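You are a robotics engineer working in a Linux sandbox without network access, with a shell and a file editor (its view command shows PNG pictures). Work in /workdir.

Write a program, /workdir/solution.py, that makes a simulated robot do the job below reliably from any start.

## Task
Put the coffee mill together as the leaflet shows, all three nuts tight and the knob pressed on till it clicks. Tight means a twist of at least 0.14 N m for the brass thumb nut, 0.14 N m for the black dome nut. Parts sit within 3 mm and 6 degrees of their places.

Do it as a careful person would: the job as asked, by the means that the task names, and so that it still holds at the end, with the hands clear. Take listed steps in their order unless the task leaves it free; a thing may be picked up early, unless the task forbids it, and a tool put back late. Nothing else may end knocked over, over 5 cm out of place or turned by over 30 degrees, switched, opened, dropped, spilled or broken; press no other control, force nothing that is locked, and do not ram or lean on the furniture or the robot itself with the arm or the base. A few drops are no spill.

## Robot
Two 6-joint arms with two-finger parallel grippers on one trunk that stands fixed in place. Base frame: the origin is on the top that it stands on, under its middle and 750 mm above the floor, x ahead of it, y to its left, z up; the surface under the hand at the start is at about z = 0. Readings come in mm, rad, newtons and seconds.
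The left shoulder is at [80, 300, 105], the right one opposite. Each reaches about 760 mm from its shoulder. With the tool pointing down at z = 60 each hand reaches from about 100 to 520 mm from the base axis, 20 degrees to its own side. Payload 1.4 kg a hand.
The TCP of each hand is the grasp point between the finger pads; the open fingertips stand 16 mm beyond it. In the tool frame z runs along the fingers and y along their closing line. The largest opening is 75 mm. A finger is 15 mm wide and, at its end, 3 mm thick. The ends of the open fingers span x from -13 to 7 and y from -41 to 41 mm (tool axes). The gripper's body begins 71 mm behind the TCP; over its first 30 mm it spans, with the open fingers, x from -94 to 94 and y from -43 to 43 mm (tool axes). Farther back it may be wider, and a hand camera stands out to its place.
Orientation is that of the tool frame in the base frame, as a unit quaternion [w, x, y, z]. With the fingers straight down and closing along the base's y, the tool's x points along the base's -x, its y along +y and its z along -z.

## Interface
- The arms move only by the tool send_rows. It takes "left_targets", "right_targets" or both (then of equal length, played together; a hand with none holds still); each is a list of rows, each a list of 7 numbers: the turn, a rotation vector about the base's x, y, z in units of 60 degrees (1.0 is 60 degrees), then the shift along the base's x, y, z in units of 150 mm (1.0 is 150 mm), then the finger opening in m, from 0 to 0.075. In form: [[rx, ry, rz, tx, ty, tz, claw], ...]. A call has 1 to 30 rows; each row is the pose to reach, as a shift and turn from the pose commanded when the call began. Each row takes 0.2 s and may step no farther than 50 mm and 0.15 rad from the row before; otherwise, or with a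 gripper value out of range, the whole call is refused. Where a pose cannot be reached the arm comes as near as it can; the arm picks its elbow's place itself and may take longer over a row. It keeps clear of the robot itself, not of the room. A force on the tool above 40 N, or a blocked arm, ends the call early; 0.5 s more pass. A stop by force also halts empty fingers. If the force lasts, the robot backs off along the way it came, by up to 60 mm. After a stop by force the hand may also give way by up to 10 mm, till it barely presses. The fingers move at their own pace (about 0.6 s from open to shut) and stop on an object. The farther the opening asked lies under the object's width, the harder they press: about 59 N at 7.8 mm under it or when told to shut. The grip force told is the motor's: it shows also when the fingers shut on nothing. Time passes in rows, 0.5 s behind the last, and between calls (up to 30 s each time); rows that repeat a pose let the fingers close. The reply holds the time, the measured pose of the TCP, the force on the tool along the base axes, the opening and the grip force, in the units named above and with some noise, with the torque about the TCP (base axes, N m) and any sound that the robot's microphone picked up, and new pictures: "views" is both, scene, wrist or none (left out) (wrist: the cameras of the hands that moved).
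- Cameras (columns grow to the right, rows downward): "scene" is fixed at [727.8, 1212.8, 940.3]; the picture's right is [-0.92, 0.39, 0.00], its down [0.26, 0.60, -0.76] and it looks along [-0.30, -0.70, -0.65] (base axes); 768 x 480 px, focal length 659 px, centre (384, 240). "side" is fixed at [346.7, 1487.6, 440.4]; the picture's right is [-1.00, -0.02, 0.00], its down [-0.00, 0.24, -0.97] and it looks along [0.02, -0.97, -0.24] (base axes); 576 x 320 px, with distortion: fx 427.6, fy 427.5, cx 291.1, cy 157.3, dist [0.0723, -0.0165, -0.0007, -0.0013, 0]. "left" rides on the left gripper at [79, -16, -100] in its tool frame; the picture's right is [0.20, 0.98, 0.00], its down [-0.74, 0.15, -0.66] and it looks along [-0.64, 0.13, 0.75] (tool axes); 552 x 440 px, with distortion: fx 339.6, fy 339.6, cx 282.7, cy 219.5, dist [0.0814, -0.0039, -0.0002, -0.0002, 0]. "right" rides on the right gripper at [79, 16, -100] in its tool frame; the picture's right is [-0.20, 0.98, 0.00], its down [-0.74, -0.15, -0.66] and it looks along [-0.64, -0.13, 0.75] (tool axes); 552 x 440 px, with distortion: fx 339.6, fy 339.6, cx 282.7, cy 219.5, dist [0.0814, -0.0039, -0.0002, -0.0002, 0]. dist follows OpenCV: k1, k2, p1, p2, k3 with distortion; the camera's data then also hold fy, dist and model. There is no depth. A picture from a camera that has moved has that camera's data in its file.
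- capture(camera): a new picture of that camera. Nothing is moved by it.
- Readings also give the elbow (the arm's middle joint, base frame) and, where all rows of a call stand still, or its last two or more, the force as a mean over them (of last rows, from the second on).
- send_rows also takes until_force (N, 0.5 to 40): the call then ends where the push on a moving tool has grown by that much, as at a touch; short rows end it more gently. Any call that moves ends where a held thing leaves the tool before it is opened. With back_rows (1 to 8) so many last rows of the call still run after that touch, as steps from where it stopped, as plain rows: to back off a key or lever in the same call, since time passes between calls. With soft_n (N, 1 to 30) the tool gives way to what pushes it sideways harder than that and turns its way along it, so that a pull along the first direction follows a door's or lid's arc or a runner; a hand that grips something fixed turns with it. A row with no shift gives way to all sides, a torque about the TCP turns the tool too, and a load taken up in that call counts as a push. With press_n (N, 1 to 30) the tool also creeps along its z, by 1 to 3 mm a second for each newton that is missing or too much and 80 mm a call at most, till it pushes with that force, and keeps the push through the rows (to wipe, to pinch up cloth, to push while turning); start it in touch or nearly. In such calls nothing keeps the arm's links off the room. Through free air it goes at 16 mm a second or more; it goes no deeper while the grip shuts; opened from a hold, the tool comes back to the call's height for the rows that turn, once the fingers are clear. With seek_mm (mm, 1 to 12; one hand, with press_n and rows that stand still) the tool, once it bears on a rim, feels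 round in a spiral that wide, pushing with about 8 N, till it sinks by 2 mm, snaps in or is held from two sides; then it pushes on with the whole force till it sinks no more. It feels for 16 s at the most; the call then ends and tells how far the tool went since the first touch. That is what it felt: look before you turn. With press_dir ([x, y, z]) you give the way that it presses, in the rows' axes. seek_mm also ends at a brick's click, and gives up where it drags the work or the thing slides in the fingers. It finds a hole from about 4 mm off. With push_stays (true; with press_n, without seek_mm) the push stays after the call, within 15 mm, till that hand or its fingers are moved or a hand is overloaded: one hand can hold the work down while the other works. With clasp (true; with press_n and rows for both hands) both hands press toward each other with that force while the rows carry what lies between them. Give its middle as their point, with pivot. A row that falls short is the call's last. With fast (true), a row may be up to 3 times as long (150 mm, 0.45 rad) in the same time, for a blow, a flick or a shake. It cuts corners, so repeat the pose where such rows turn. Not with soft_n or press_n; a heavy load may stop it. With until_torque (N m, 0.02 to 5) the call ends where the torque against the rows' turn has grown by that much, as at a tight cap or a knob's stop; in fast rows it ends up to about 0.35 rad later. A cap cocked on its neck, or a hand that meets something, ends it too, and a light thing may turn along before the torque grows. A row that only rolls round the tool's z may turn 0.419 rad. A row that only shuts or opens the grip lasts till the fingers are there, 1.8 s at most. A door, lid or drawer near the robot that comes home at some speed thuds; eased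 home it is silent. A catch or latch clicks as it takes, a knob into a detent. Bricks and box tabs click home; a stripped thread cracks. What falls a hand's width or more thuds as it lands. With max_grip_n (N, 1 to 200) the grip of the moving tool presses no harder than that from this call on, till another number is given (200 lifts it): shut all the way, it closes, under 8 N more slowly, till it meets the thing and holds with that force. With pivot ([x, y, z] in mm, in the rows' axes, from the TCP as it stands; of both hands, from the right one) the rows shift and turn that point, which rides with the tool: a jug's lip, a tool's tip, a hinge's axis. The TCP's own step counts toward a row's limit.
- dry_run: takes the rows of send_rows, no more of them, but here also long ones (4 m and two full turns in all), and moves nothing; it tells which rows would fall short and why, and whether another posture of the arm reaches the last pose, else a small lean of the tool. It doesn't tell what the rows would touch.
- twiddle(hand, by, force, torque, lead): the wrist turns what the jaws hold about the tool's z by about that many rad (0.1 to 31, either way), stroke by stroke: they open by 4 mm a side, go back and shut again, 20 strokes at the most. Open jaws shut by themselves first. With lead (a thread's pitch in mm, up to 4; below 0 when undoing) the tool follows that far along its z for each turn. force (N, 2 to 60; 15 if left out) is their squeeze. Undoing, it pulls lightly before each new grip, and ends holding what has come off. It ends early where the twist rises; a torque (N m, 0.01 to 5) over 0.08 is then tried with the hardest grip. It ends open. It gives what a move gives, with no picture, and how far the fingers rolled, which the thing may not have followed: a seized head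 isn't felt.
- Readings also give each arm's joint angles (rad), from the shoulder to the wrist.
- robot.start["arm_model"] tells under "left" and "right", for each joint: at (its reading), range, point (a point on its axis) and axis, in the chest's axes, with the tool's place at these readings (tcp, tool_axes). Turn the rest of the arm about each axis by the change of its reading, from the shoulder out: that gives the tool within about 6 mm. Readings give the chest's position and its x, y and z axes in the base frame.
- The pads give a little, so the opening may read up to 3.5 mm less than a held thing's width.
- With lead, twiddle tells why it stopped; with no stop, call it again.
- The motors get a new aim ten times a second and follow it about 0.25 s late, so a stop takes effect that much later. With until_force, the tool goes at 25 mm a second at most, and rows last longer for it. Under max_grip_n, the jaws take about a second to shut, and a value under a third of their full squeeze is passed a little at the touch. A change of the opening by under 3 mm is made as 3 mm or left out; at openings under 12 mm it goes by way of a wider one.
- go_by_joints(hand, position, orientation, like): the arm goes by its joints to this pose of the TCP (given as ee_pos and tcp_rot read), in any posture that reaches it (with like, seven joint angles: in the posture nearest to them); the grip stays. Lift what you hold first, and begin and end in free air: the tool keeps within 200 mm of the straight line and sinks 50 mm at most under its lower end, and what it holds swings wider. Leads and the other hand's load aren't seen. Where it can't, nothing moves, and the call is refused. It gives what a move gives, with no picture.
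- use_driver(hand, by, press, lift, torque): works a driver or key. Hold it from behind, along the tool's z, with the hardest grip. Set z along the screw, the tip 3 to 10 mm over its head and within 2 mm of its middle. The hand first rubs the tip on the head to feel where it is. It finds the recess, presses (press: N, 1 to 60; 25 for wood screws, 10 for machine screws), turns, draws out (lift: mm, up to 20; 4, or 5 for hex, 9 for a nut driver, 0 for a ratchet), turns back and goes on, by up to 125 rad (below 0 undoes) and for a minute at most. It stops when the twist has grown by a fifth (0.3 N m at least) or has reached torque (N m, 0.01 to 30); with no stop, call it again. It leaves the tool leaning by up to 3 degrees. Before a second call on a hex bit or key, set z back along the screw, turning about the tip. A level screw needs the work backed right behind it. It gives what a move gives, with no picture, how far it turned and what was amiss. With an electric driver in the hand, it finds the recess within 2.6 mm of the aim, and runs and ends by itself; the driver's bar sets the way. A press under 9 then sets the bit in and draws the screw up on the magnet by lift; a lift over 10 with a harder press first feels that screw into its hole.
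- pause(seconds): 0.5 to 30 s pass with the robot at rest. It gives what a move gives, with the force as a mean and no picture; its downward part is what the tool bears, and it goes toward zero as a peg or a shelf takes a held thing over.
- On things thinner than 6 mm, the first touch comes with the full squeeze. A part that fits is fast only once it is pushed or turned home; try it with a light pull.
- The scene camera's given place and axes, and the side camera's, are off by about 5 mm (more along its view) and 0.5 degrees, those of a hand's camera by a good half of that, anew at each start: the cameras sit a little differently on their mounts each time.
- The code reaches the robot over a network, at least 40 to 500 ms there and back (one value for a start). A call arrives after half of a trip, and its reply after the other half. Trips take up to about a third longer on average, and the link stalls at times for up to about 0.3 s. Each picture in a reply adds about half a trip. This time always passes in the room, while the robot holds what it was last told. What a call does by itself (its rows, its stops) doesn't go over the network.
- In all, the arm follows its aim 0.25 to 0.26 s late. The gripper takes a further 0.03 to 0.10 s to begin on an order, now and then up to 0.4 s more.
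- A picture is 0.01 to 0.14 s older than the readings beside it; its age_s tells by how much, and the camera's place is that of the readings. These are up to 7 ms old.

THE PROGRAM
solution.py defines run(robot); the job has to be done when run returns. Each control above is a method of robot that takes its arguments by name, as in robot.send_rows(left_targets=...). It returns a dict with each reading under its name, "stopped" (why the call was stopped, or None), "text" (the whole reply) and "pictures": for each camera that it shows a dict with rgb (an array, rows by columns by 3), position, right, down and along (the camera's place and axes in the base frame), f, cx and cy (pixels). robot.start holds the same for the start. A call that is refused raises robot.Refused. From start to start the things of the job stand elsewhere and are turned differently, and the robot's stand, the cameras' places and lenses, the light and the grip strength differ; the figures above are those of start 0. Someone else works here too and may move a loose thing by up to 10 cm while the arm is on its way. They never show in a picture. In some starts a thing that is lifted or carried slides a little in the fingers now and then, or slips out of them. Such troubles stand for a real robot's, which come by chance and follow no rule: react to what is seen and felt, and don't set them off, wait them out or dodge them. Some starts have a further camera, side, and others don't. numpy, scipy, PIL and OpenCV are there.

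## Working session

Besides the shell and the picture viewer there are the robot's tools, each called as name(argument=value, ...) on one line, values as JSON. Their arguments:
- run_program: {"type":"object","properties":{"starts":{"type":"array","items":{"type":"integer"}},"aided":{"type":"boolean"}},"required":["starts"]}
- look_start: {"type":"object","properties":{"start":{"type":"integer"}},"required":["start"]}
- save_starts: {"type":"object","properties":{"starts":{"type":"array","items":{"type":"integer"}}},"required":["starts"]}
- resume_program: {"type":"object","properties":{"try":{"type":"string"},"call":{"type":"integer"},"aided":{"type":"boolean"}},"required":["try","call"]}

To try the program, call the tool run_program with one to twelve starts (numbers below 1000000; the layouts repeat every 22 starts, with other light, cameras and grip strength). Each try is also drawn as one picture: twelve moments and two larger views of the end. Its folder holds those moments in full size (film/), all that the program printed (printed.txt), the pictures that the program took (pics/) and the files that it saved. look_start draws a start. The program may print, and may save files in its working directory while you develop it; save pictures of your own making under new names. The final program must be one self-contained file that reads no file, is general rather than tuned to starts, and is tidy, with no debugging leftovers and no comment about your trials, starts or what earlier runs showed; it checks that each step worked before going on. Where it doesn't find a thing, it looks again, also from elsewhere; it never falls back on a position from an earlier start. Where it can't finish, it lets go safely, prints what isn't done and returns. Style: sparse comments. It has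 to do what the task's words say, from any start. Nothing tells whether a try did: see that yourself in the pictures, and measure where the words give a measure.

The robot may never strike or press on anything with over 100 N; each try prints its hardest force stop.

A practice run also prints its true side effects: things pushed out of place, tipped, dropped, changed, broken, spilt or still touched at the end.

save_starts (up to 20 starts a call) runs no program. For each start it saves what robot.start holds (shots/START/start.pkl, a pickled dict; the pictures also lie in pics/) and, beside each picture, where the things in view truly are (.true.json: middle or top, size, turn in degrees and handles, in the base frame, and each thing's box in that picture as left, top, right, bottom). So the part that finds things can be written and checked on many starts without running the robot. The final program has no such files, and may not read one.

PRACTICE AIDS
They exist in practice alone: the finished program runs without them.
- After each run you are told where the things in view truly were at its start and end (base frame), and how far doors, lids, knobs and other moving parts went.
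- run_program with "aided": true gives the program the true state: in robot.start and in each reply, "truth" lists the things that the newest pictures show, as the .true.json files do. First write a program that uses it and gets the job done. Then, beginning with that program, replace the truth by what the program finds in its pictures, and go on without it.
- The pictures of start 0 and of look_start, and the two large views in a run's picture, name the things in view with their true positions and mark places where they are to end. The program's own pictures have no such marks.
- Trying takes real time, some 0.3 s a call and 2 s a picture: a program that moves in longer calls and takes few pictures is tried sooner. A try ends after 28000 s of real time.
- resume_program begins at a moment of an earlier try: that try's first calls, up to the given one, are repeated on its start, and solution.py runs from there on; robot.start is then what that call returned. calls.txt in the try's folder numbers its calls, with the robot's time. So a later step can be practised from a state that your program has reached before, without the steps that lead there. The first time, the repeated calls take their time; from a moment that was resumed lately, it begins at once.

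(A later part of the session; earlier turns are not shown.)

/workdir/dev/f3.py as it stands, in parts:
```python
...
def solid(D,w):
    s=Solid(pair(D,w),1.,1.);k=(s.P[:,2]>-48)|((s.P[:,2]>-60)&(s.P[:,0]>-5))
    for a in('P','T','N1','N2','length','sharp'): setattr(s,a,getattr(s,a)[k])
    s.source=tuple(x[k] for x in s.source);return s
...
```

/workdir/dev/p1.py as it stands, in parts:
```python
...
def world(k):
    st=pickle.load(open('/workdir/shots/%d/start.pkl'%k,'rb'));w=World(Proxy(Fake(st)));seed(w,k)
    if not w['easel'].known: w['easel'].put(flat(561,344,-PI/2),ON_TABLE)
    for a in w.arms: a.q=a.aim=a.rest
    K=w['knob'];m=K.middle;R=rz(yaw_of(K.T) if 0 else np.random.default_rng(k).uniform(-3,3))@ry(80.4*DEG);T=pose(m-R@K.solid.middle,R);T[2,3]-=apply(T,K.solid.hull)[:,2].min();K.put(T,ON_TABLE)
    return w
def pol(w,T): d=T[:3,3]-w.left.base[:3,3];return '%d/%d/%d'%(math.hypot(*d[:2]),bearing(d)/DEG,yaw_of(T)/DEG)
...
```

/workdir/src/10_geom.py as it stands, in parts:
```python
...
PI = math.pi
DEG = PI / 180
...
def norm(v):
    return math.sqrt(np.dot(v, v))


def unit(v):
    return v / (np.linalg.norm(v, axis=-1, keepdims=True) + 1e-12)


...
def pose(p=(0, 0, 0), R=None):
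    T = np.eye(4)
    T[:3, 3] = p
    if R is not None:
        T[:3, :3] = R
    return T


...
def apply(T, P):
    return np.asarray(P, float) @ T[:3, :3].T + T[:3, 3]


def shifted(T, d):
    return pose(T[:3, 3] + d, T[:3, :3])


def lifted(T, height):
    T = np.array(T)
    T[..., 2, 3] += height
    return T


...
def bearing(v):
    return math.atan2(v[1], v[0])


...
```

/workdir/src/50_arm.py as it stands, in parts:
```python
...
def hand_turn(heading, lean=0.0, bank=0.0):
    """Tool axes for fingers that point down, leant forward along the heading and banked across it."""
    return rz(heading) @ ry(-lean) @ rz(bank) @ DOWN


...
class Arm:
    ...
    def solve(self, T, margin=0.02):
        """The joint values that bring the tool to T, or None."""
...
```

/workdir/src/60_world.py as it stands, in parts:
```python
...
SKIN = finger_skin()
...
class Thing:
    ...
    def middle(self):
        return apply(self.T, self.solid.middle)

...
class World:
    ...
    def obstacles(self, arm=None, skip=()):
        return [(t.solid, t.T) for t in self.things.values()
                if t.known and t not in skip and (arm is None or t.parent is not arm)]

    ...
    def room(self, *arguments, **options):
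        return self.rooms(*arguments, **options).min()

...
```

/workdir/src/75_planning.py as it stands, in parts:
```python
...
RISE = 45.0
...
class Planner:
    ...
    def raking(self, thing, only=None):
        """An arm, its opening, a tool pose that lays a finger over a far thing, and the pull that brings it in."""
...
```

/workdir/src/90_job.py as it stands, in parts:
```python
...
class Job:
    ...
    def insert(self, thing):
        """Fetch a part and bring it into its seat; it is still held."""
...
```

```bash
cd /workdir; cat src/90_job.py dev/x10.py dev/x12.py dev/p1.py /tmp/r2.py dev/lg.sh dev/ed.py
```

```text
# ---------------------------------------------------------------- the job

WEIGHT = 13.0
DROOP = turned(np.eye(4), vec(0, 12.5 * DEG, 0), vec(19.5, 0, 0))


class Job:
    def __init__(self, robot):
        self.world = World(robot)
        self.planner, self.finder, self.undo = Planner(self.world), Finder(self.world), None

    # ------------------------------------------------------------ taking and putting down

    def take(self, move):
        """Take a thing as planned. False if it isn't where it was thought to be, or didn't come along."""
        world, arm, thing, hold, G = self.world, move.arm, move.thing, move.hold, move.G
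        was, rise = thing.T, self.planner.rise(thing)
        arm.jaws(hold.opening + 4 * (hold.shut == 0))
        world.travel(arm, arm.solve(lifted(was @ G, rise), 0))
        if not world.check(arm, thing) or norm(thing.middle - apply(was, thing.solid.middle)) > 15:
            return False
        path = [arm.solve(lifted(thing.T @ G, h), 0.005) for h in (15, 0)]
        if any(q is None for q in path) or world.room(arm, path, hold.opening, None, world.obstacles(skip=[thing]), -2) < -2:
            return False
        arm.opening = hold.opening
        arm.line(lifted(thing.T @ G, min(rise, 22)))
        world.look(arm, thing)
        arm.line(lifted(thing.T @ G, 1), 6)
        world.look(arm, thing)
        arm.settle(thing.T @ G, 0.8)
        arm.jaws(hold.shut)
        if abs(arm.width + 1.5 * (1 if hold.shut == 0 else -1) - hold.width) > 4:
            arm.jaws(hold.opening)
            world.rise(arm, rise)
            return False
        self.undo = Move(arm, thing, hold, G, thing.T if thing.parent in (None, world["block"]) else self.undo.goal)
        world.attach(arm, thing, apply(G, PAD))
        start = arm.T
        if thing.name == "body":
            arm.load = WEIGHT
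        if not arm.line(lifted(start, rise), 8):
            raise Stuck(f"the {thing.name} is held fast")
        world.watch(arm)
        return True

    def put(self, move):
        """Set the held thing down on the table at the move's goal."""
        world, arm, thing = self.world, move.arm, move.thing

        def tool(height):
            return lifted(move.goal @ inv(thing.node.T), height)

        if thing.name != "body":
            world.travel(arm, arm.solve(tool(RISE), 0))
        world.look(arm, *world.near(move.goal[:3, 3]))
        arm.line(tool(8), 10)
        for depth in (3, 8):
            arm.line(tool(-depth), 5)
            if thing.T[2, 3] - move.goal[2, 3] > 1.5 - depth:
                break
        self.let_go(arm, move.hold.opening, None)
        world.rise(arm, RISE)
        world.check(arm, thing)

    def let_go(self, arm, opening, parent):
        thing, arm.held, arm.load = arm.held, None, 0.0
        arm.follow([arm.q], 8)
        if parent:
            thing.hang(parent, spread(1.0, 2.0))
        else:
            thing.lay(thing.T, 2)
        arm.jaws(opening)

    def shift(self, move):
        if self.take(move):
            self.put(move)

    def fetch(self, thing):
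        """Get a part into a hand that can fit it; it may have to be brought nearer, turned or freed first."""
        for _ in range(10):
            self.finder.find_lost()
            move = self.planner.to_seat(thing)
            if move and self.take(move):
                return move
            if not move:
                self.rearrange(thing)
        raise Stuck(f"the {thing.name} could not be taken")

    def rearrange(self, thing):
        move = self.planner.to_spot(thing) or self.planner.to_clear(thing)
        if move:
            self.shift(move)
        else:
            self.rake(thing)

    def rake(self, thing):
        """Draw a far thing nearer with a finger laid over it."""
        world = self.world
        arm, width, T, pull = self.planner.raking(thing)
        arm.jaws(width)
        world.travel(arm, arm.solve(lifted(T, RISE), 0))
        if not world.check(arm, thing):
            return
        arm, width, T, pull = self.planner.raking(thing, arm)
        arm.jaws(width)
        arm.line(lifted(T, RISE))
        arm.load = -1.5
        arm.line(T, 8)
        arm.line(shifted(T, pull), 7)
        arm.load = 0.0
        world.rise(arm, RISE + 10)
        thing.lose(thing.middle + pull / 2)

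    # ------------------------------------------------------------ the steps

    def place_body(self):
        planner, body = self.planner, self.world["body"]
        moved = np.array([planner.choose_site()])
        for _ in range(10):
            self.finder.find_lost()
            blockers = [thing for thing, blocks, _ in planner.in_the_way(planner.site[None], moved) if blocks[0]]
            if blockers:
                self.rearrange(blockers[0])
                continue
            if moved[0]:
                move = planner.to_site(planner.site)
                if not move:
                    break
                if not self.take(move):
                    continue
                move.arm.follow(move.path, 16)
                self.put(move)
                if not body.known or norm(twist(planner.site, body.T) * (1, 1, 1, 150, 150, 150)) > 30:
                    break
            planner.site, body.done = body.T, True
            return
        raise Stuck("the body could not be set in a good place")

    def insert(self, thing):
        """Fetch a part and bring it into its seat; it is still held."""
        move = self.fetch(thing)
        fitting = Fitting(self.world, move)
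        if not fitting.lower():
            fitting.withdraw()
            raise Stuck(f"the {thing.name} does not go in")
        return move, fitting

    def release(self, move, fitting, height):
        """Let go of a part, which then comes to rest at this height in its seat."""
        thing, seat = move.thing, fitting.seat
        place = move.goal @ seat.frame @ flat(0, 0, fitting.turn, height) @ inv(seat.frame)
        if thing.name == "crank":
            place = place @ DROOP
        self.let_go(move.arm, move.hold.opening, fitting.parent)
        thing.put(place, spread((0.6, 0.6, 0.4), (0.5, 0.5, 2)), fitting.parent, LOOSE.get(thing.name, spread(1.0, 2.0)))
        self.world.rise(move.arm, 28)
        self.world.watch(move.arm, fitting.parent)

    def seated(self, arm, thing, height=0.0, tilt=4 * DEG):
        """Whether the camera shows a part in its seat."""
        seat = SEATS[thing.name]
        for _ in range(2):
            if self.world.check(arm, thing):
                T = thing.node.T
                miss = seat.frame[:3, :3].T @ (T[:3, 3] - seat.place)
                return abs(miss[2] - height) < 2.4 and norm(miss[:2]) < 2.8 and tilt_of(T) < tilt
        return False

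    def fit(self, thing):
        move, fitting = self.insert(thing)
        self.release(move, fitting, 0.0)
        thing.done = self.seated(move.arm, thing, *((3.3, 16 * DEG) if thing.name == "crank" else ()))

    def fit_drawer(self, drawer):
        world, seat = self.world, SEATS["drawer"]
        if drawer.parent is None:
            move, fitting = self.insert(drawer)
            self.release(move, fitting, fitting.offset()[2])
        for beyond in (12, 30, 55):
            arm, poses = self.planner.pushing(drawer)
            arm.jaws(0)
            world.travel(arm, arm.solve(poses[0], 0))
            world.check(arm, drawer)
            arm, poses = self.planner.pushing(drawer, arm)
            arm.line(poses[1])
            arm.line(poses[2], 8)
            arm.play([arm.q + arm.yielded(arm.q, world["body"].T[:3, 1] * beyond / 3, (0, 0, 8))], 8)
            gap = (arm.T[:3, 3] - poses[2][:3, 3]) @ -world["body"].T[:3, 1]
            drawer.put(pose(np.add(seat.place, (0, -max(gap, 0), 0))), spread((1, 3, 0.3), 1), world["body"], spread(2, 2))
            arm.line(shifted(poses[2], world["body"].T[:3, 1] * -(max(gap, 0) + 10)), 10)
            world.rise(arm, RISE)
            world.watch(arm, world["body"])
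            if self.seated(arm, drawer):
                drawer.done = True
                return

    def fit_nut(self, nut):
        world, seat = self.world, SEATS[nut.name]
        if nut.parent is None:
            move, fitting = self.insert(nut)
            self.release(move, fitting, seat.rest)
        dome = nut.name == "dome"
        obstacles = world.obstacles(skip=[nut, world["crank"]] if dome else [nut])
        plan = self.planner.turning(nut, world["body"].T, obstacles, yaw_of(world["crank"].T) if dome else None)
        if not plan:
            raise Stuck(f"there is no room to turn the {nut.name}")
        _, arm, G, stroke, post = plan
        helper, turning = world.other(arm), Turning(world, nut, arm, G, stroke)
        world.park(helper)
        turning.enter()
        if dome:
            helper.jaws(0)
            world.travel(helper, helper.solve(post[0], 0), False)
            world.watch(helper, world["hopper"])
            helper.line(post[1])
        tight = turning.tighten()
        nut.put(pose(seat.place), spread((0.4, 0.4, 0.3), 0.5), nut.parent, spread((1, 1, 4), 2))
        if dome:
            turning.turn_back(30 * DEG)
            arm.jaws(turning.opening)
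            world.spin(yaw_of(flat(0, 0, bearing(post[1][:3, 3] - nut.middle) + 25 * DEG)))
            helper.line(post[0])
            world.check(helper, world["crank"])
            world.park(helper)
            for _ in range(3):
                turn = wrap(yaw_of(world["body"].T) - yaw_of(world["crank"].T))
                if not tight or abs(turn) < 4 * DEG:
                    break
                turning.turn_by(turn)
                world.spin(yaw_of(world["crank"].T) + turn)
                world.look(arm, world["crank"])
        turning.leave()
        nut.done = self.seated(arm, nut) and tight

    def fit_knob(self, knob):
        move, fitting = self.insert(knob)
        clicked = fitting.press()
        self.release(move, fitting, 0.0)
        knob.done = self.seated(move.arm, knob) and clicked

    def recover(self):
        """Empty the hands and take them out of the way."""
        world = self.world
        for arm in sorted(world.arms, key=lambda a: a.T[2, 3]):
            thing, arm.load = arm.held, WEIGHT * (arm.held is world["body"])
            if thing and abs(arm.width - arm.held_width) > 5:
                arm.held, arm.load = None, 0.0
                thing.lose(thing.middle)
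            elif thing:
                world.rise(arm, 30)
                self.put(self.undo)
            elif arm.width > 5 and arm.squeeze > 5:
                arm.jaws(arm.width + 12)
            if norm((arm.q - arm.rest) * LEVER) > 30:
                world.rise(arm, RISE)
        for arm in world.arms:
            world.park(arm)

    def advance(self):
        """Do the first step that is still open. False if there is none."""
        world = self.world
        self.finder.find_lost()
        if not world["body"].done:
            self.place_body()
        steps = {"drawer": self.fit_drawer, "nut": self.fit_nut, "dome": self.fit_nut, "knob": self.fit_knob}
        for thing in (world[name] for name in SEATS if not world[name].done):
            steps.get(thing.kind, self.fit)(thing)
            if not thing.done:
                raise Stuck(f"the {thing.name} is not in its place")
            return True
        return False

    def run(self):
        self.finder.survey()
        self.planner.mark_table()
        troubles = 0
        while troubles < 5:
            try:
                if not self.advance():
                    break
                troubles = 0
            except Stuck as trouble:
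                print(trouble)
                troubles += 1
                self.recover()
        for arm in self.world.arms:
            self.world.park(arm)


LOOSE = {"spindle": spread(0.3, (0.3, 0.3, 12)), "crank": about((19, 0, 0), spread(0.8, (2, 4, 5)))}


def run(robot):
    Job(robot).run()
def run(robot):
    import traceback
    job=make_job(robot,globals().get('RESUME'));w=job.world
    steps={"drawer": job.fit_drawer, "nut": job.fit_nut, "dome": job.fit_nut, "knob": job.fit_knob}
    try:
        if not w['body'].known: job.finder.survey();job.planner.mark_table();ck(w,'survey',job)
        if not w['body'].done: job.place_body();ck(w,'body',job)
        for name in SEATS:
            t=w[name]
            if t.done: continue
            steps.get(t.kind,job.fit)(t);ck(w,name,job)
            if not t.done: raise Stuck(name+' not done')
        for a in w.arms: w.park(a)
        print('DONE')
    except Stuck as e: P_(traceback.format_exc());print('STUCK',e)
def run(robot):
    import traceback
    job=make_job(robot);w=job.world
    try:
        job.finder.survey();job.planner.mark_table();job.planner.site=w['body'].T;a=w.left
        t=max((w[n] for n in ('nut 1','nut 2','knob')),key=lambda t:norm(t.middle-a.base[:3,3]))
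        for n in range(5):
            job.finder.find_lost();P_('AT',t.name,pol(w,pose(t.middle)),bearing(t.T[:3,2])/DEG,versus(w,t.name))
            if norm((t.middle-a.base[:3,3])[:2])<590: break
            job.rake(t)
    except Stuck as e: P_(traceback.format_exc());print('STUCK',e)
from O import *
def world(k):
    st=pickle.load(open('/workdir/shots/%d/start.pkl'%k,'rb'));w=World(Proxy(Fake(st)));seed(w,k)
    if not w['easel'].known: w['easel'].put(flat(561,344,-PI/2),ON_TABLE)
    for a in w.arms: a.q=a.aim=a.rest
    K=w['knob'];m=K.middle;R=rz(yaw_of(K.T) if 0 else np.random.default_rng(k).uniform(-3,3))@ry(80.4*DEG);T=pose(m-R@K.solid.middle,R);T[2,3]-=apply(T,K.solid.hull)[:,2].min();K.put(T,ON_TABLE)
    return w
def pol(w,T): d=T[:3,3]-w.left.base[:3,3];return '%d/%d/%d'%(math.hypot(*d[:2]),bearing(d)/DEG,yaw_of(T)/DEG)
if __name__=='__main__':
  for k in map(int,sys.argv[1:]):
    w=world(k);P=Planner(w);P.mark_table();t0=time.time();out=[]
    def shift(m): m.thing.put(m.goal,ON_TABLE);out.append('[%s %s>%s%s]'%(m.arm.name[0],m.thing.name,pol(w,m.goal),'L'*(tilt_of(m.goal)>.3)))
    try:
        was=pol(w,w['body'].T);mv=P.choose_site();out.append('site %s>%s t%.0f'%(was,pol(w,P.site) if mv else '',time.time()-t0))
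        for t,b,_ in list(P.in_the_way(P.site[None],np.array([mv]))):
            if b[0]:
                m=P.to_spot(t)
                if m: shift(m)
                else: out.append('NOCLEAR '+t.name)
        if mv:
            m=P.to_site(P.site)
            if not m: out.append('NOWAY')
            w['body'].put(P.site,ON_TABLE)
        w['body'].done=True
        for n in SEATS:
            t=w[n]
            if not t.known: continue
            for i in range(4):
                m=P.to_seat(t)
                if m: break
                r=P.to_spot(t) or P.to_clear(t)
                if not r: break
                shift(r)
            if m: out.append('%s:%s%d'%(n[:2],m.arm.name[0],math.acos(-m.G[2,2])/DEG))
            else: out.append('FAIL '+n)
            t.put(m.goal if m and n!='crank' else pose(SEATS[n].place) if n!='spindle' else pose(SEATS[n].place),ON_TABLE,w[SEATS[n].parent]);t.done=True
            if n=='spindle': t.node.T=pose(SEATS[n].place)
            if t.kind in('nut','dome'): p=P.turning(t,P.site,P.mill(P.site)+[(x.solid,x.T) for x in P.loose()]);out.append('(%s%d)'%(p[1].name[0],(p[3][0]-p[3][1])/DEG) if p else 'NOTURN')
    except Stuck as e: out.append(str(e))
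    print(k,*out,'t%.0f'%(time.time()-t0),flush=True)
import sys;sys.path.insert(0,'/workdir/dev')
from p1 import *
for k in (9,10,12,19):
    w=world(k);P=Planner(w);t=max((w[n] for n in ('nut 1','nut 2','knob')),key=lambda t:norm(t.middle-w.left.base[:3,3]))
    a,wd,T,pull=P.raking(t);print(k,t.name,wd,math.acos(-T[2,2])/DEG,T[:3,3],pull,a.solve(T,0))
#!/bin/bash
# lg.sh run start n [all]
f=runs/$(printf %03d $1)_start$2/log.txt
if [ -n "$4" ]; then sed '/^Traceback/,$d' $f; else sed '/^Traceback/,$d' $f | grep -v "^   see.* s0"; fi | cut -c1-200 | tail -${3:-20}
sed -n '/^Traceback/,$p' $f | grep -E "^  File|Stuck|Error|Slipped" | sed -E 's/.*in //' | grep -v "^g$" | tr '\n' ' '; echo
def sub(f,a,b):
    f='/workdir/'+f;s=open(f).read(); assert s.count(a)==1,(f,a,s.count(a)); open(f,'w').write(s.replace(a,b))
def between(f,a,b,new):
    f='/workdir/'+f;s=open(f).read(); i=s.index(a); j=s.index(b,i) if b else len(s); open(f,'w').write(s[:i]+new+s[j:])
```

```bash
cd /workdir; for s in 0 5 16; do grep "== CK" runs/027_start$s/log.txt | tail -3; done; cat dev/build.py dev/O.py; cat dev/d1.py dev/x8.py; cat dev/S.py | head -70
```

```text
== CK lid call 378 t 872.3 real 1777
== CK wheel call 408 t 921.1 real 1850
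== CK crank call 436 t 970.1 real 1973
== CK lid call 361 t 724.3 real 1562
== CK wheel call 394 t 769.2 real 1632
== CK crank call 426 t 818.6 real 1761
== CK lid call 340 t 661.0 real 1390
== CK wheel call 370 t 703.5 real 1455
== CK crank call 407 t 758.0 real 1537
import glob,sys
def source(extra=''):
    return ''.join(open(f).read() for f in sorted(glob.glob('/workdir/src/*.py')))+extra
if __name__=='__main__':
    open('/workdir/solution.py','w').write(source(''.join(open(f).read() for f in sys.argv[1:])))
from S import *
os.makedirs('/tmp/off',exist_ok=True);os.chdir('/tmp/off')
exec(open('/workdir/dev/H.py').read())
P_=print
class Fake:
    Refused=Exception
    def __init__(s,start): s.start=start
    def dry_run(s,**k): return {'text':''}
def off(path):
    path='/workdir/runs/'+path
    st=pickle.load(open(os.path.dirname(path)+'/start.pkl','rb'));return restore(Fake(st),path)
from O import *
def survey(k): return pickle.load(open('/workdir/runs/023_start%d/survey.pkl'%k,'rb'))
GX,GY=np.meshgrid(np.arange(120,560,12),np.arange(-100,620,12));ZONE=np.c_[GX.ravel(),GY.ravel(),0*GX.ravel()]
def hues(pic):
    t=cv2.GaussianBlur(pic.tone,(0,0),1.0);return t[...,1]-(t[...,0]+t[...,2])/2,t[...,0]-t[...,2],t.mean(2)
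if __name__=='__main__':
    ims=[]
    for k in range(110,122):
        p=Picture(survey(k)[-1][3]);g,wm,l=hues(p);uv=p.project(apply(inv(p.given),ZONE));uv=uv[p.within(uv)].astype(int);s=np.c_[g[uv[:,1],uv[:,0]],wm[uv[:,1],uv[:,0]],l[uv[:,1],uv[:,0]]]
        g0=np.median(s[:,0]);t=s[abs(s[:,0]-g0)<.05];print(k,np.percentile(t,(2,50,98),axis=0).T.ravel())
        fg=np.clip(np.maximum(abs(g-g0)/.1,(wm-np.percentile(t[:,1],85))/.3),0,1)
        if k in (111,112,114,115,117,121): ims+=[p.rgb[:,:,::-1],np.repeat((fg*255).astype('uint8')[...,None],3,2)]
    mont(ims,'/workdir/view/a.png',4,480,300)
NEAR=vec(0,-.8,2.1,1.38,-.34,1.9);MID=vec(0,-.6,1.92,1.38,-.71,1.9);FAR=vec(0,.15,1.64,1.21,-1,1.85)
def run(robot):
    w=fresh(robot);seed(w,layout_of(robot));out=[]
    if not w['easel'].known: P_('no easel')
    for a in w.arms:
        a.anchor(a.q);a.follow([a.q+vec(0,-.25,-.15,0,0,0)*.6,RAISED+a.q*(1,0,0,0,0,0)])
    for a,views in ((w.left,[(NEAR,-55),(NEAR,10),(NEAR,75),(NEAR,135),(FAR,135),(FAR,100),(FAR,65),(FAR,30),(FAR,-5),(MID,10)]),(w.right,[(NEAR,55),(NEAR,-5),(MID,-15)])):
        for P,az in views:
            q=P*(1,1,1,1,a.side,a.side)+vec(az*DEG,0,0,0,0,0)
            if w.room(a,list(np.linspace(a.q,q,20)),75)<10: P_('skip',a.name,az,w.room(a,list(np.linspace(a.q,q,20)),75));continue
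            a.follow([q]);d=w.robot.capture(camera=a.name)['pictures'][a.name];out.append((a.name,a.q,a.width,d,w.robot.truth))
        if a is w.left: a.follow([RAISED+vec(.5,0,0,0,0,0)])
    a.follow([RAISED+vec(-.5,0,0,0,0,0)]);d=w.robot.capture(camera='scene')['pictures']['scene'];out.append(('scene',(w.left.q,w.right.q),0,d,w.robot.truth))
    pickle.dump(out,open('survey.pkl','wb'))
import glob as _g,pickle,time,sys,os
for _f in sorted(_g.glob('/workdir/src/*.py')): exec(compile(open(_f).read(),_f,'exec'))
np.set_printoptions(precision=2,suppress=True,linewidth=200)
from mont import mont
def draw(pic,items,zoom=2,crop=None,gamma=.7,flip=True,label=None):
    im=(255*(pic.rgb[:,:,::-1]/255.)**gamma).astype('uint8');pts=[]
    for solid,T,*scr in items:
        o=Outline(pic,solid,T,scr[0] if scr else (),most=2000);pts.append(o.place(T)[0])
    P=np.vstack(pts) if pts else np.zeros((0,2))
    if crop is None: crop=(0,0,*pic.size)
    elif isinstance(crop,int):
        if not len(P): return np.zeros((50,50,3),'uint8')
        lo=np.maximum(P.min(0)-crop,0).astype(int);hi=(P.max(0)+crop).astype(int);crop=(*lo,*hi)
    im=im[crop[1]:crop[3],crop[0]:crop[2]]
    if zoom>20: zoom=zoom/max(im.shape[:2])
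    im=cv2.resize(im,None,fx=zoom,fy=zoom,interpolation=cv2.INTER_CUBIC)
    for k,p in enumerate(pts):
        for u,v in (p-crop[:2]+.5)*zoom-.5: cv2.circle(im,(int(round(u)),int(round(v))),0,[(0,0,255),(0,255,0),(255,0,255),(0,255,255),(255,255,0)][k%5],-1)
    im=im[::-1,::-1].copy() if flip else im
    if label: cv2.putText(im,str(label),(3,14),0,.5,(0,255,255),1)
    return im
def rectify(pic,T,o,a,b,ra,rb,s=4,grid=10,gamma=.7):
    A,B=np.meshgrid(np.arange(ra[0],ra[1],1/s),np.arange(rb[1],rb[0],-1/s))
    uv=pic.project(apply(T,vec(*o)+A[...,None]*vec(*a)+B[...,None]*vec(*b))).astype(np.float32)
    im=cv2.remap((255*(pic.rgb[:,:,::-1]/255.)**gamma).astype('uint8'),uv,None,cv2.INTER_CUBIC)
    for x in range(int(np.ceil(ra[0]/grid))*grid,int(ra[1]),grid):
        for y in range(int(np.ceil(rb[0]/grid))*grid,int(rb[1])+1,grid):
            cv2.drawMarker(im,(int((x-ra[0])*s),int((rb[1]-y)*s)),(0,0,255) if x and y else (0,255,0),0,3)
        if x%(2*grid)==0: cv2.putText(im,str(x),(int((x-ra[0])*s)-8,im.shape[0]-3),0,.33,(0,255,255))
    for y in range(int(np.ceil(rb[0]/grid))*grid,int(rb[1])+1,grid): cv2.putText(im,str(y),(0,int((rb[1]-y)*s)+3),0,.33,(0,255,255))
    return im
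def coarse(pic,solid,T,cov,screens=(),reach=45,n=4,rolls=(0,)):
    c=apply(T,solid.middle);uv=pic.project(c);c0=[]
    for a in rolls:
        T1=turned(T,unit(c)*a,c);o=Outline(pic,solid,T1,screens,200)
        for s,d in peaks(o.slide(T1,reach,2),n):
            c0.append((s,turned(T1,np.cross(unit(c),pic.rays(uv+d)),np.zeros(3))))
    c0.sort(key=lambda x:-x[0])
    return max((Fit(pic,solid,T1,T1,cov,screens) for s,T1 in c0[:n]),key=lambda f:f.score)
def boot(pic,solid,T,screens=(),n=30,mm=9,deg=3,seed=0,reach=60):
    rng=np.random.default_rng(seed);c=apply(T,solid.middle);uv=pic.project(c);c0=[]
    for k in range(n):
        T1=turned(T,rng.normal(size=3)*deg*DEG*(k>0),c);T1=shifted(T1,unit(c)*rng.normal()*mm*(k>0));o=Outline(pic,solid,T1,screens,200)
        if len(o.P)<6: continue
        for s,d in peaks(o.slide(T1,reach,3),2):
            c0.append((s,turned(T1,np.cross(unit(c),pic.rays(uv+d)),np.zeros(3))))
    c0.sort(key=lambda x:-x[0])
    return max((Fit(pic,solid,T1,T1,spread(8,5),screens,(6,4,2.5,1.5,1)) for s,T1 in c0[:6]),key=lambda f:f.score)
def dims_fit(make,D,free,views,cov,iters=4,widths=None,sd=2.):
    """views: dicts with pic,T,prior,screens. Refines D[free] and the poses together."""
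    for it in range(iters):
        width=widths[it] if widths else max(1,3*.6**it)
        sol=make(D);E0=np.vstack([p.edges() for p in sol.pieces_for(D)]) if hasattr(sol,'pieces_for') else np.vstack([p.edges() for p in sol.pieces])
        row,t=sol.source;pts=lambda E:E[row,0]+(E[row,1]-E[row,0])*t[:,None]
        dP=np.stack([(pts(np.vstack([p.edges() for p in make({**D,k:D[k]+.01},True)]))-pts(E0))/.01 for k in free],2)
        n=len(free);Hh=np.eye(n)/sd**2;b=np.zeros(n);keep=[]
        for v in views:
            c=v.get('cov',cov);f=Fit(v['pic'],sol,v['T'],v['prior'],c,v.get('screens',()),(width*1.5,width));v['T']=f.T;v['score']=f.score;v['fit']=f
            if f.shown==0: continue
            o=f.outline;J,off,lk=o.equations(f.T,width);w=o.weight*lk/(lk+.15)/(12*(.4*width)**2)
            K=np.einsum('ij,ijk->ik',J[:,:3],dP[o.index]);st=np.linalg.inv(c)
            A=np.linalg.inv(J.T@(J*w[:,None])+st);Bm=J.T@(K*w[:,None]);g=J.T@(w*off)+st@twist(f.T,v['prior'])
            Hh+=K.T@(K*w[:,None])-Bm.T@A@Bm;b+=K.T@(w*off)-Bm.T@A@g
        d=np.linalg.solve(Hh,b);s=np.sqrt(np.diag(np.linalg.inv(Hh)))
        for k,x in zip(free,d): D[k]+=x
    print(' '.join('%s=%.2f(%.2f)'%(k,D[k],x) for k,x in zip(free,s)));print('scores',np.array([v['score'] for v in views]))
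    return make(D)
```

View /workdir/start0/pics/000_scene.png

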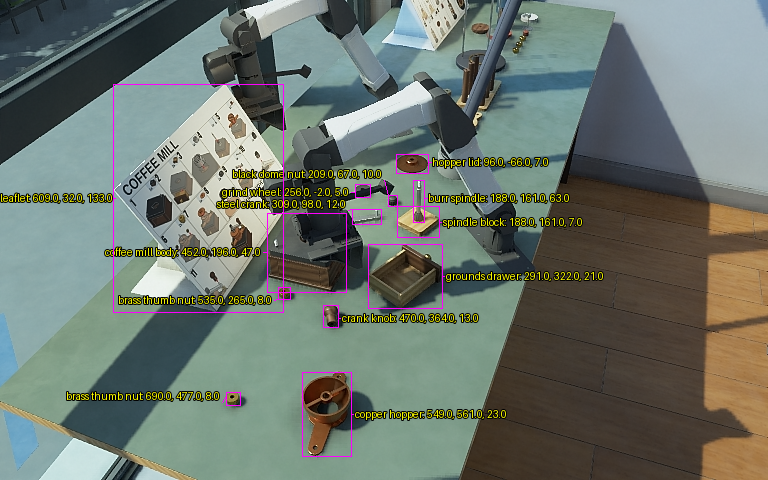

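```bash
cd /workdir; cat > /tmp/r2.py <<'E'
import sys;sys.path.insert(0,'/workdir/dev')
from p1 import *
for k in (12,19):
    w=world(k);P=Planner(w);t=max((w[n] for n in ('nut 1','nut 2','knob')),key=lambda t:norm(t.middle-w.left.base[:3,3]))
    print(k,t.name,t.middle,pol(w,pose(t.middle)),[(o.name,o.middle.round()) for o in w.things.values() if o.known and norm(o.middle-t.middle)<300])
    arm=w.left;reach=(t.middle-arm.base[:3,3])*(1,1,0);out=unit(reach);size=((apply(t.T,t.solid.hull)-t.middle)@out).max();obstacles=w.obstacles(skip=[t])
    for beyond in (24,8,-8):
      for lean in range(50,84,6):
        for side,width in ((1,0),(-1,0),(1,75)):
            R = hand_turn(bearing(out), lean * DEG, side * PI / 2)
            finger = (SKIN + (0, width / 2, 0)) * (1, -np.sign(R[2, 1]), 1) @ R.T
            T = pose(t.middle + out * (size + beyond) - finger[:8].mean(0), R);T[2, 3] = -finger[:, 2].min()
            way=[lifted(T,RISE)]+[shifted(T,-out*d) for d in np.linspace(0,size+beyond+45,6)]
            path=[arm.solve(P_0,0.01) for P_0 in way]
            if all(q is not None for q in path): print(beyond,lean,side,width,'%.1f %.1f'%(w.room(arm,path,width,None,[],-2,True),w.room(arm,path,width,None,obstacles,-20,True)))
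    try: a,wd,T,pull=P.raking(t);print(k,t.name,wd,math.acos(-T[2,2])/DEG,T[:3,3],pull,a.solve(T,0))
    except Stuck as e: print(e)
E
OMP_NUM_THREADS=1 python /tmp/r2.py
```

```text
12 knob [307.  918.   13.1] 665/68/0 [('drawer', array([271., 737.,  21.])), ('knob', array([307., 918.,  13.])), ('nut 1', array([297., 628.,   7.])), ('nut 2', array([185., 866.,   7.]))]
24 50 1 0 2.0 -4.6
24 50 -1 0 2.0 -16.9
24 56 1 0 2.0 -7.5
24 56 -1 0 2.0 -20.0
24 62 1 0 1.0 -11.9
24 62 -1 0 1.0 -20.7
24 62 1 75 2.0 -2.5
24 68 1 0 -9.2 -20.0
24 68 -1 0 -9.2 -20.4
24 68 1 75 2.0 -6.6
24 74 1 0 -17.9 -24.7
24 74 -1 0 -17.9 -26.9
24 74 1 75 2.0 -9.7
24 80 1 0 -21.6 -24.7
24 80 -1 0 -21.6 -30.1
24 80 1 75 2.0 -11.1
8 50 1 0 2.0 -4.6
8 50 -1 0 2.0 -16.9
8 56 1 0 2.0 -8.2
8 56 -1 0 2.0 -21.3
8 56 1 75 2.0 2.8
8 62 1 0 1.0 -12.5
8 62 -1 0 1.0 -20.4
8 62 1 75 2.0 -2.5
8 68 1 0 -9.2 -20.0
8 68 -1 0 -9.2 -20.5
8 68 1 75 2.0 -6.6
8 74 1 0 -17.9 -24.7
8 74 -1 0 -17.9 -26.9
8 74 1 75 2.0 -10.6
8 80 1 0 -21.6 -24.7
8 80 -1 0 -21.6 -32.0
8 80 1 75 2.0 -12.3
-8 50 1 0 2.0 -4.6
-8 50 -1 0 2.0 -16.9
-8 50 1 75 2.0 6.5
-8 56 1 0 2.0 -8.2
-8 56 -1 0 2.0 -18.3
-8 56 1 75 2.0 2.8
-8 62 1 0 1.0 -12.8
-8 62 -1 0 1.0 -20.8
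-8 62 1 75 2.0 -2.5
-8 68 1 0 -9.2 -20.0
-8 68 -1 0 -9.2 -20.3
-8 68 1 75 2.0 -6.4
-8 74 1 0 -17.9 -24.7
-8 74 -1 0 -17.9 -26.9
-8 74 1 75 2.0 -10.3
-8 80 1 0 -21.6 -24.7
-8 80 -1 0 -21.6 -31.4
-8 80 1 75 2.0 -12.1
the knob is out of reach
19 knob [797.  528.   13.1] 771/17/0 [('hopper', array([687., 371.,  23.])), ('knob', array([797., 528.,  13.])), ('nut 1', array([544., 531.,   7.]))]
the knob is out of reach
```

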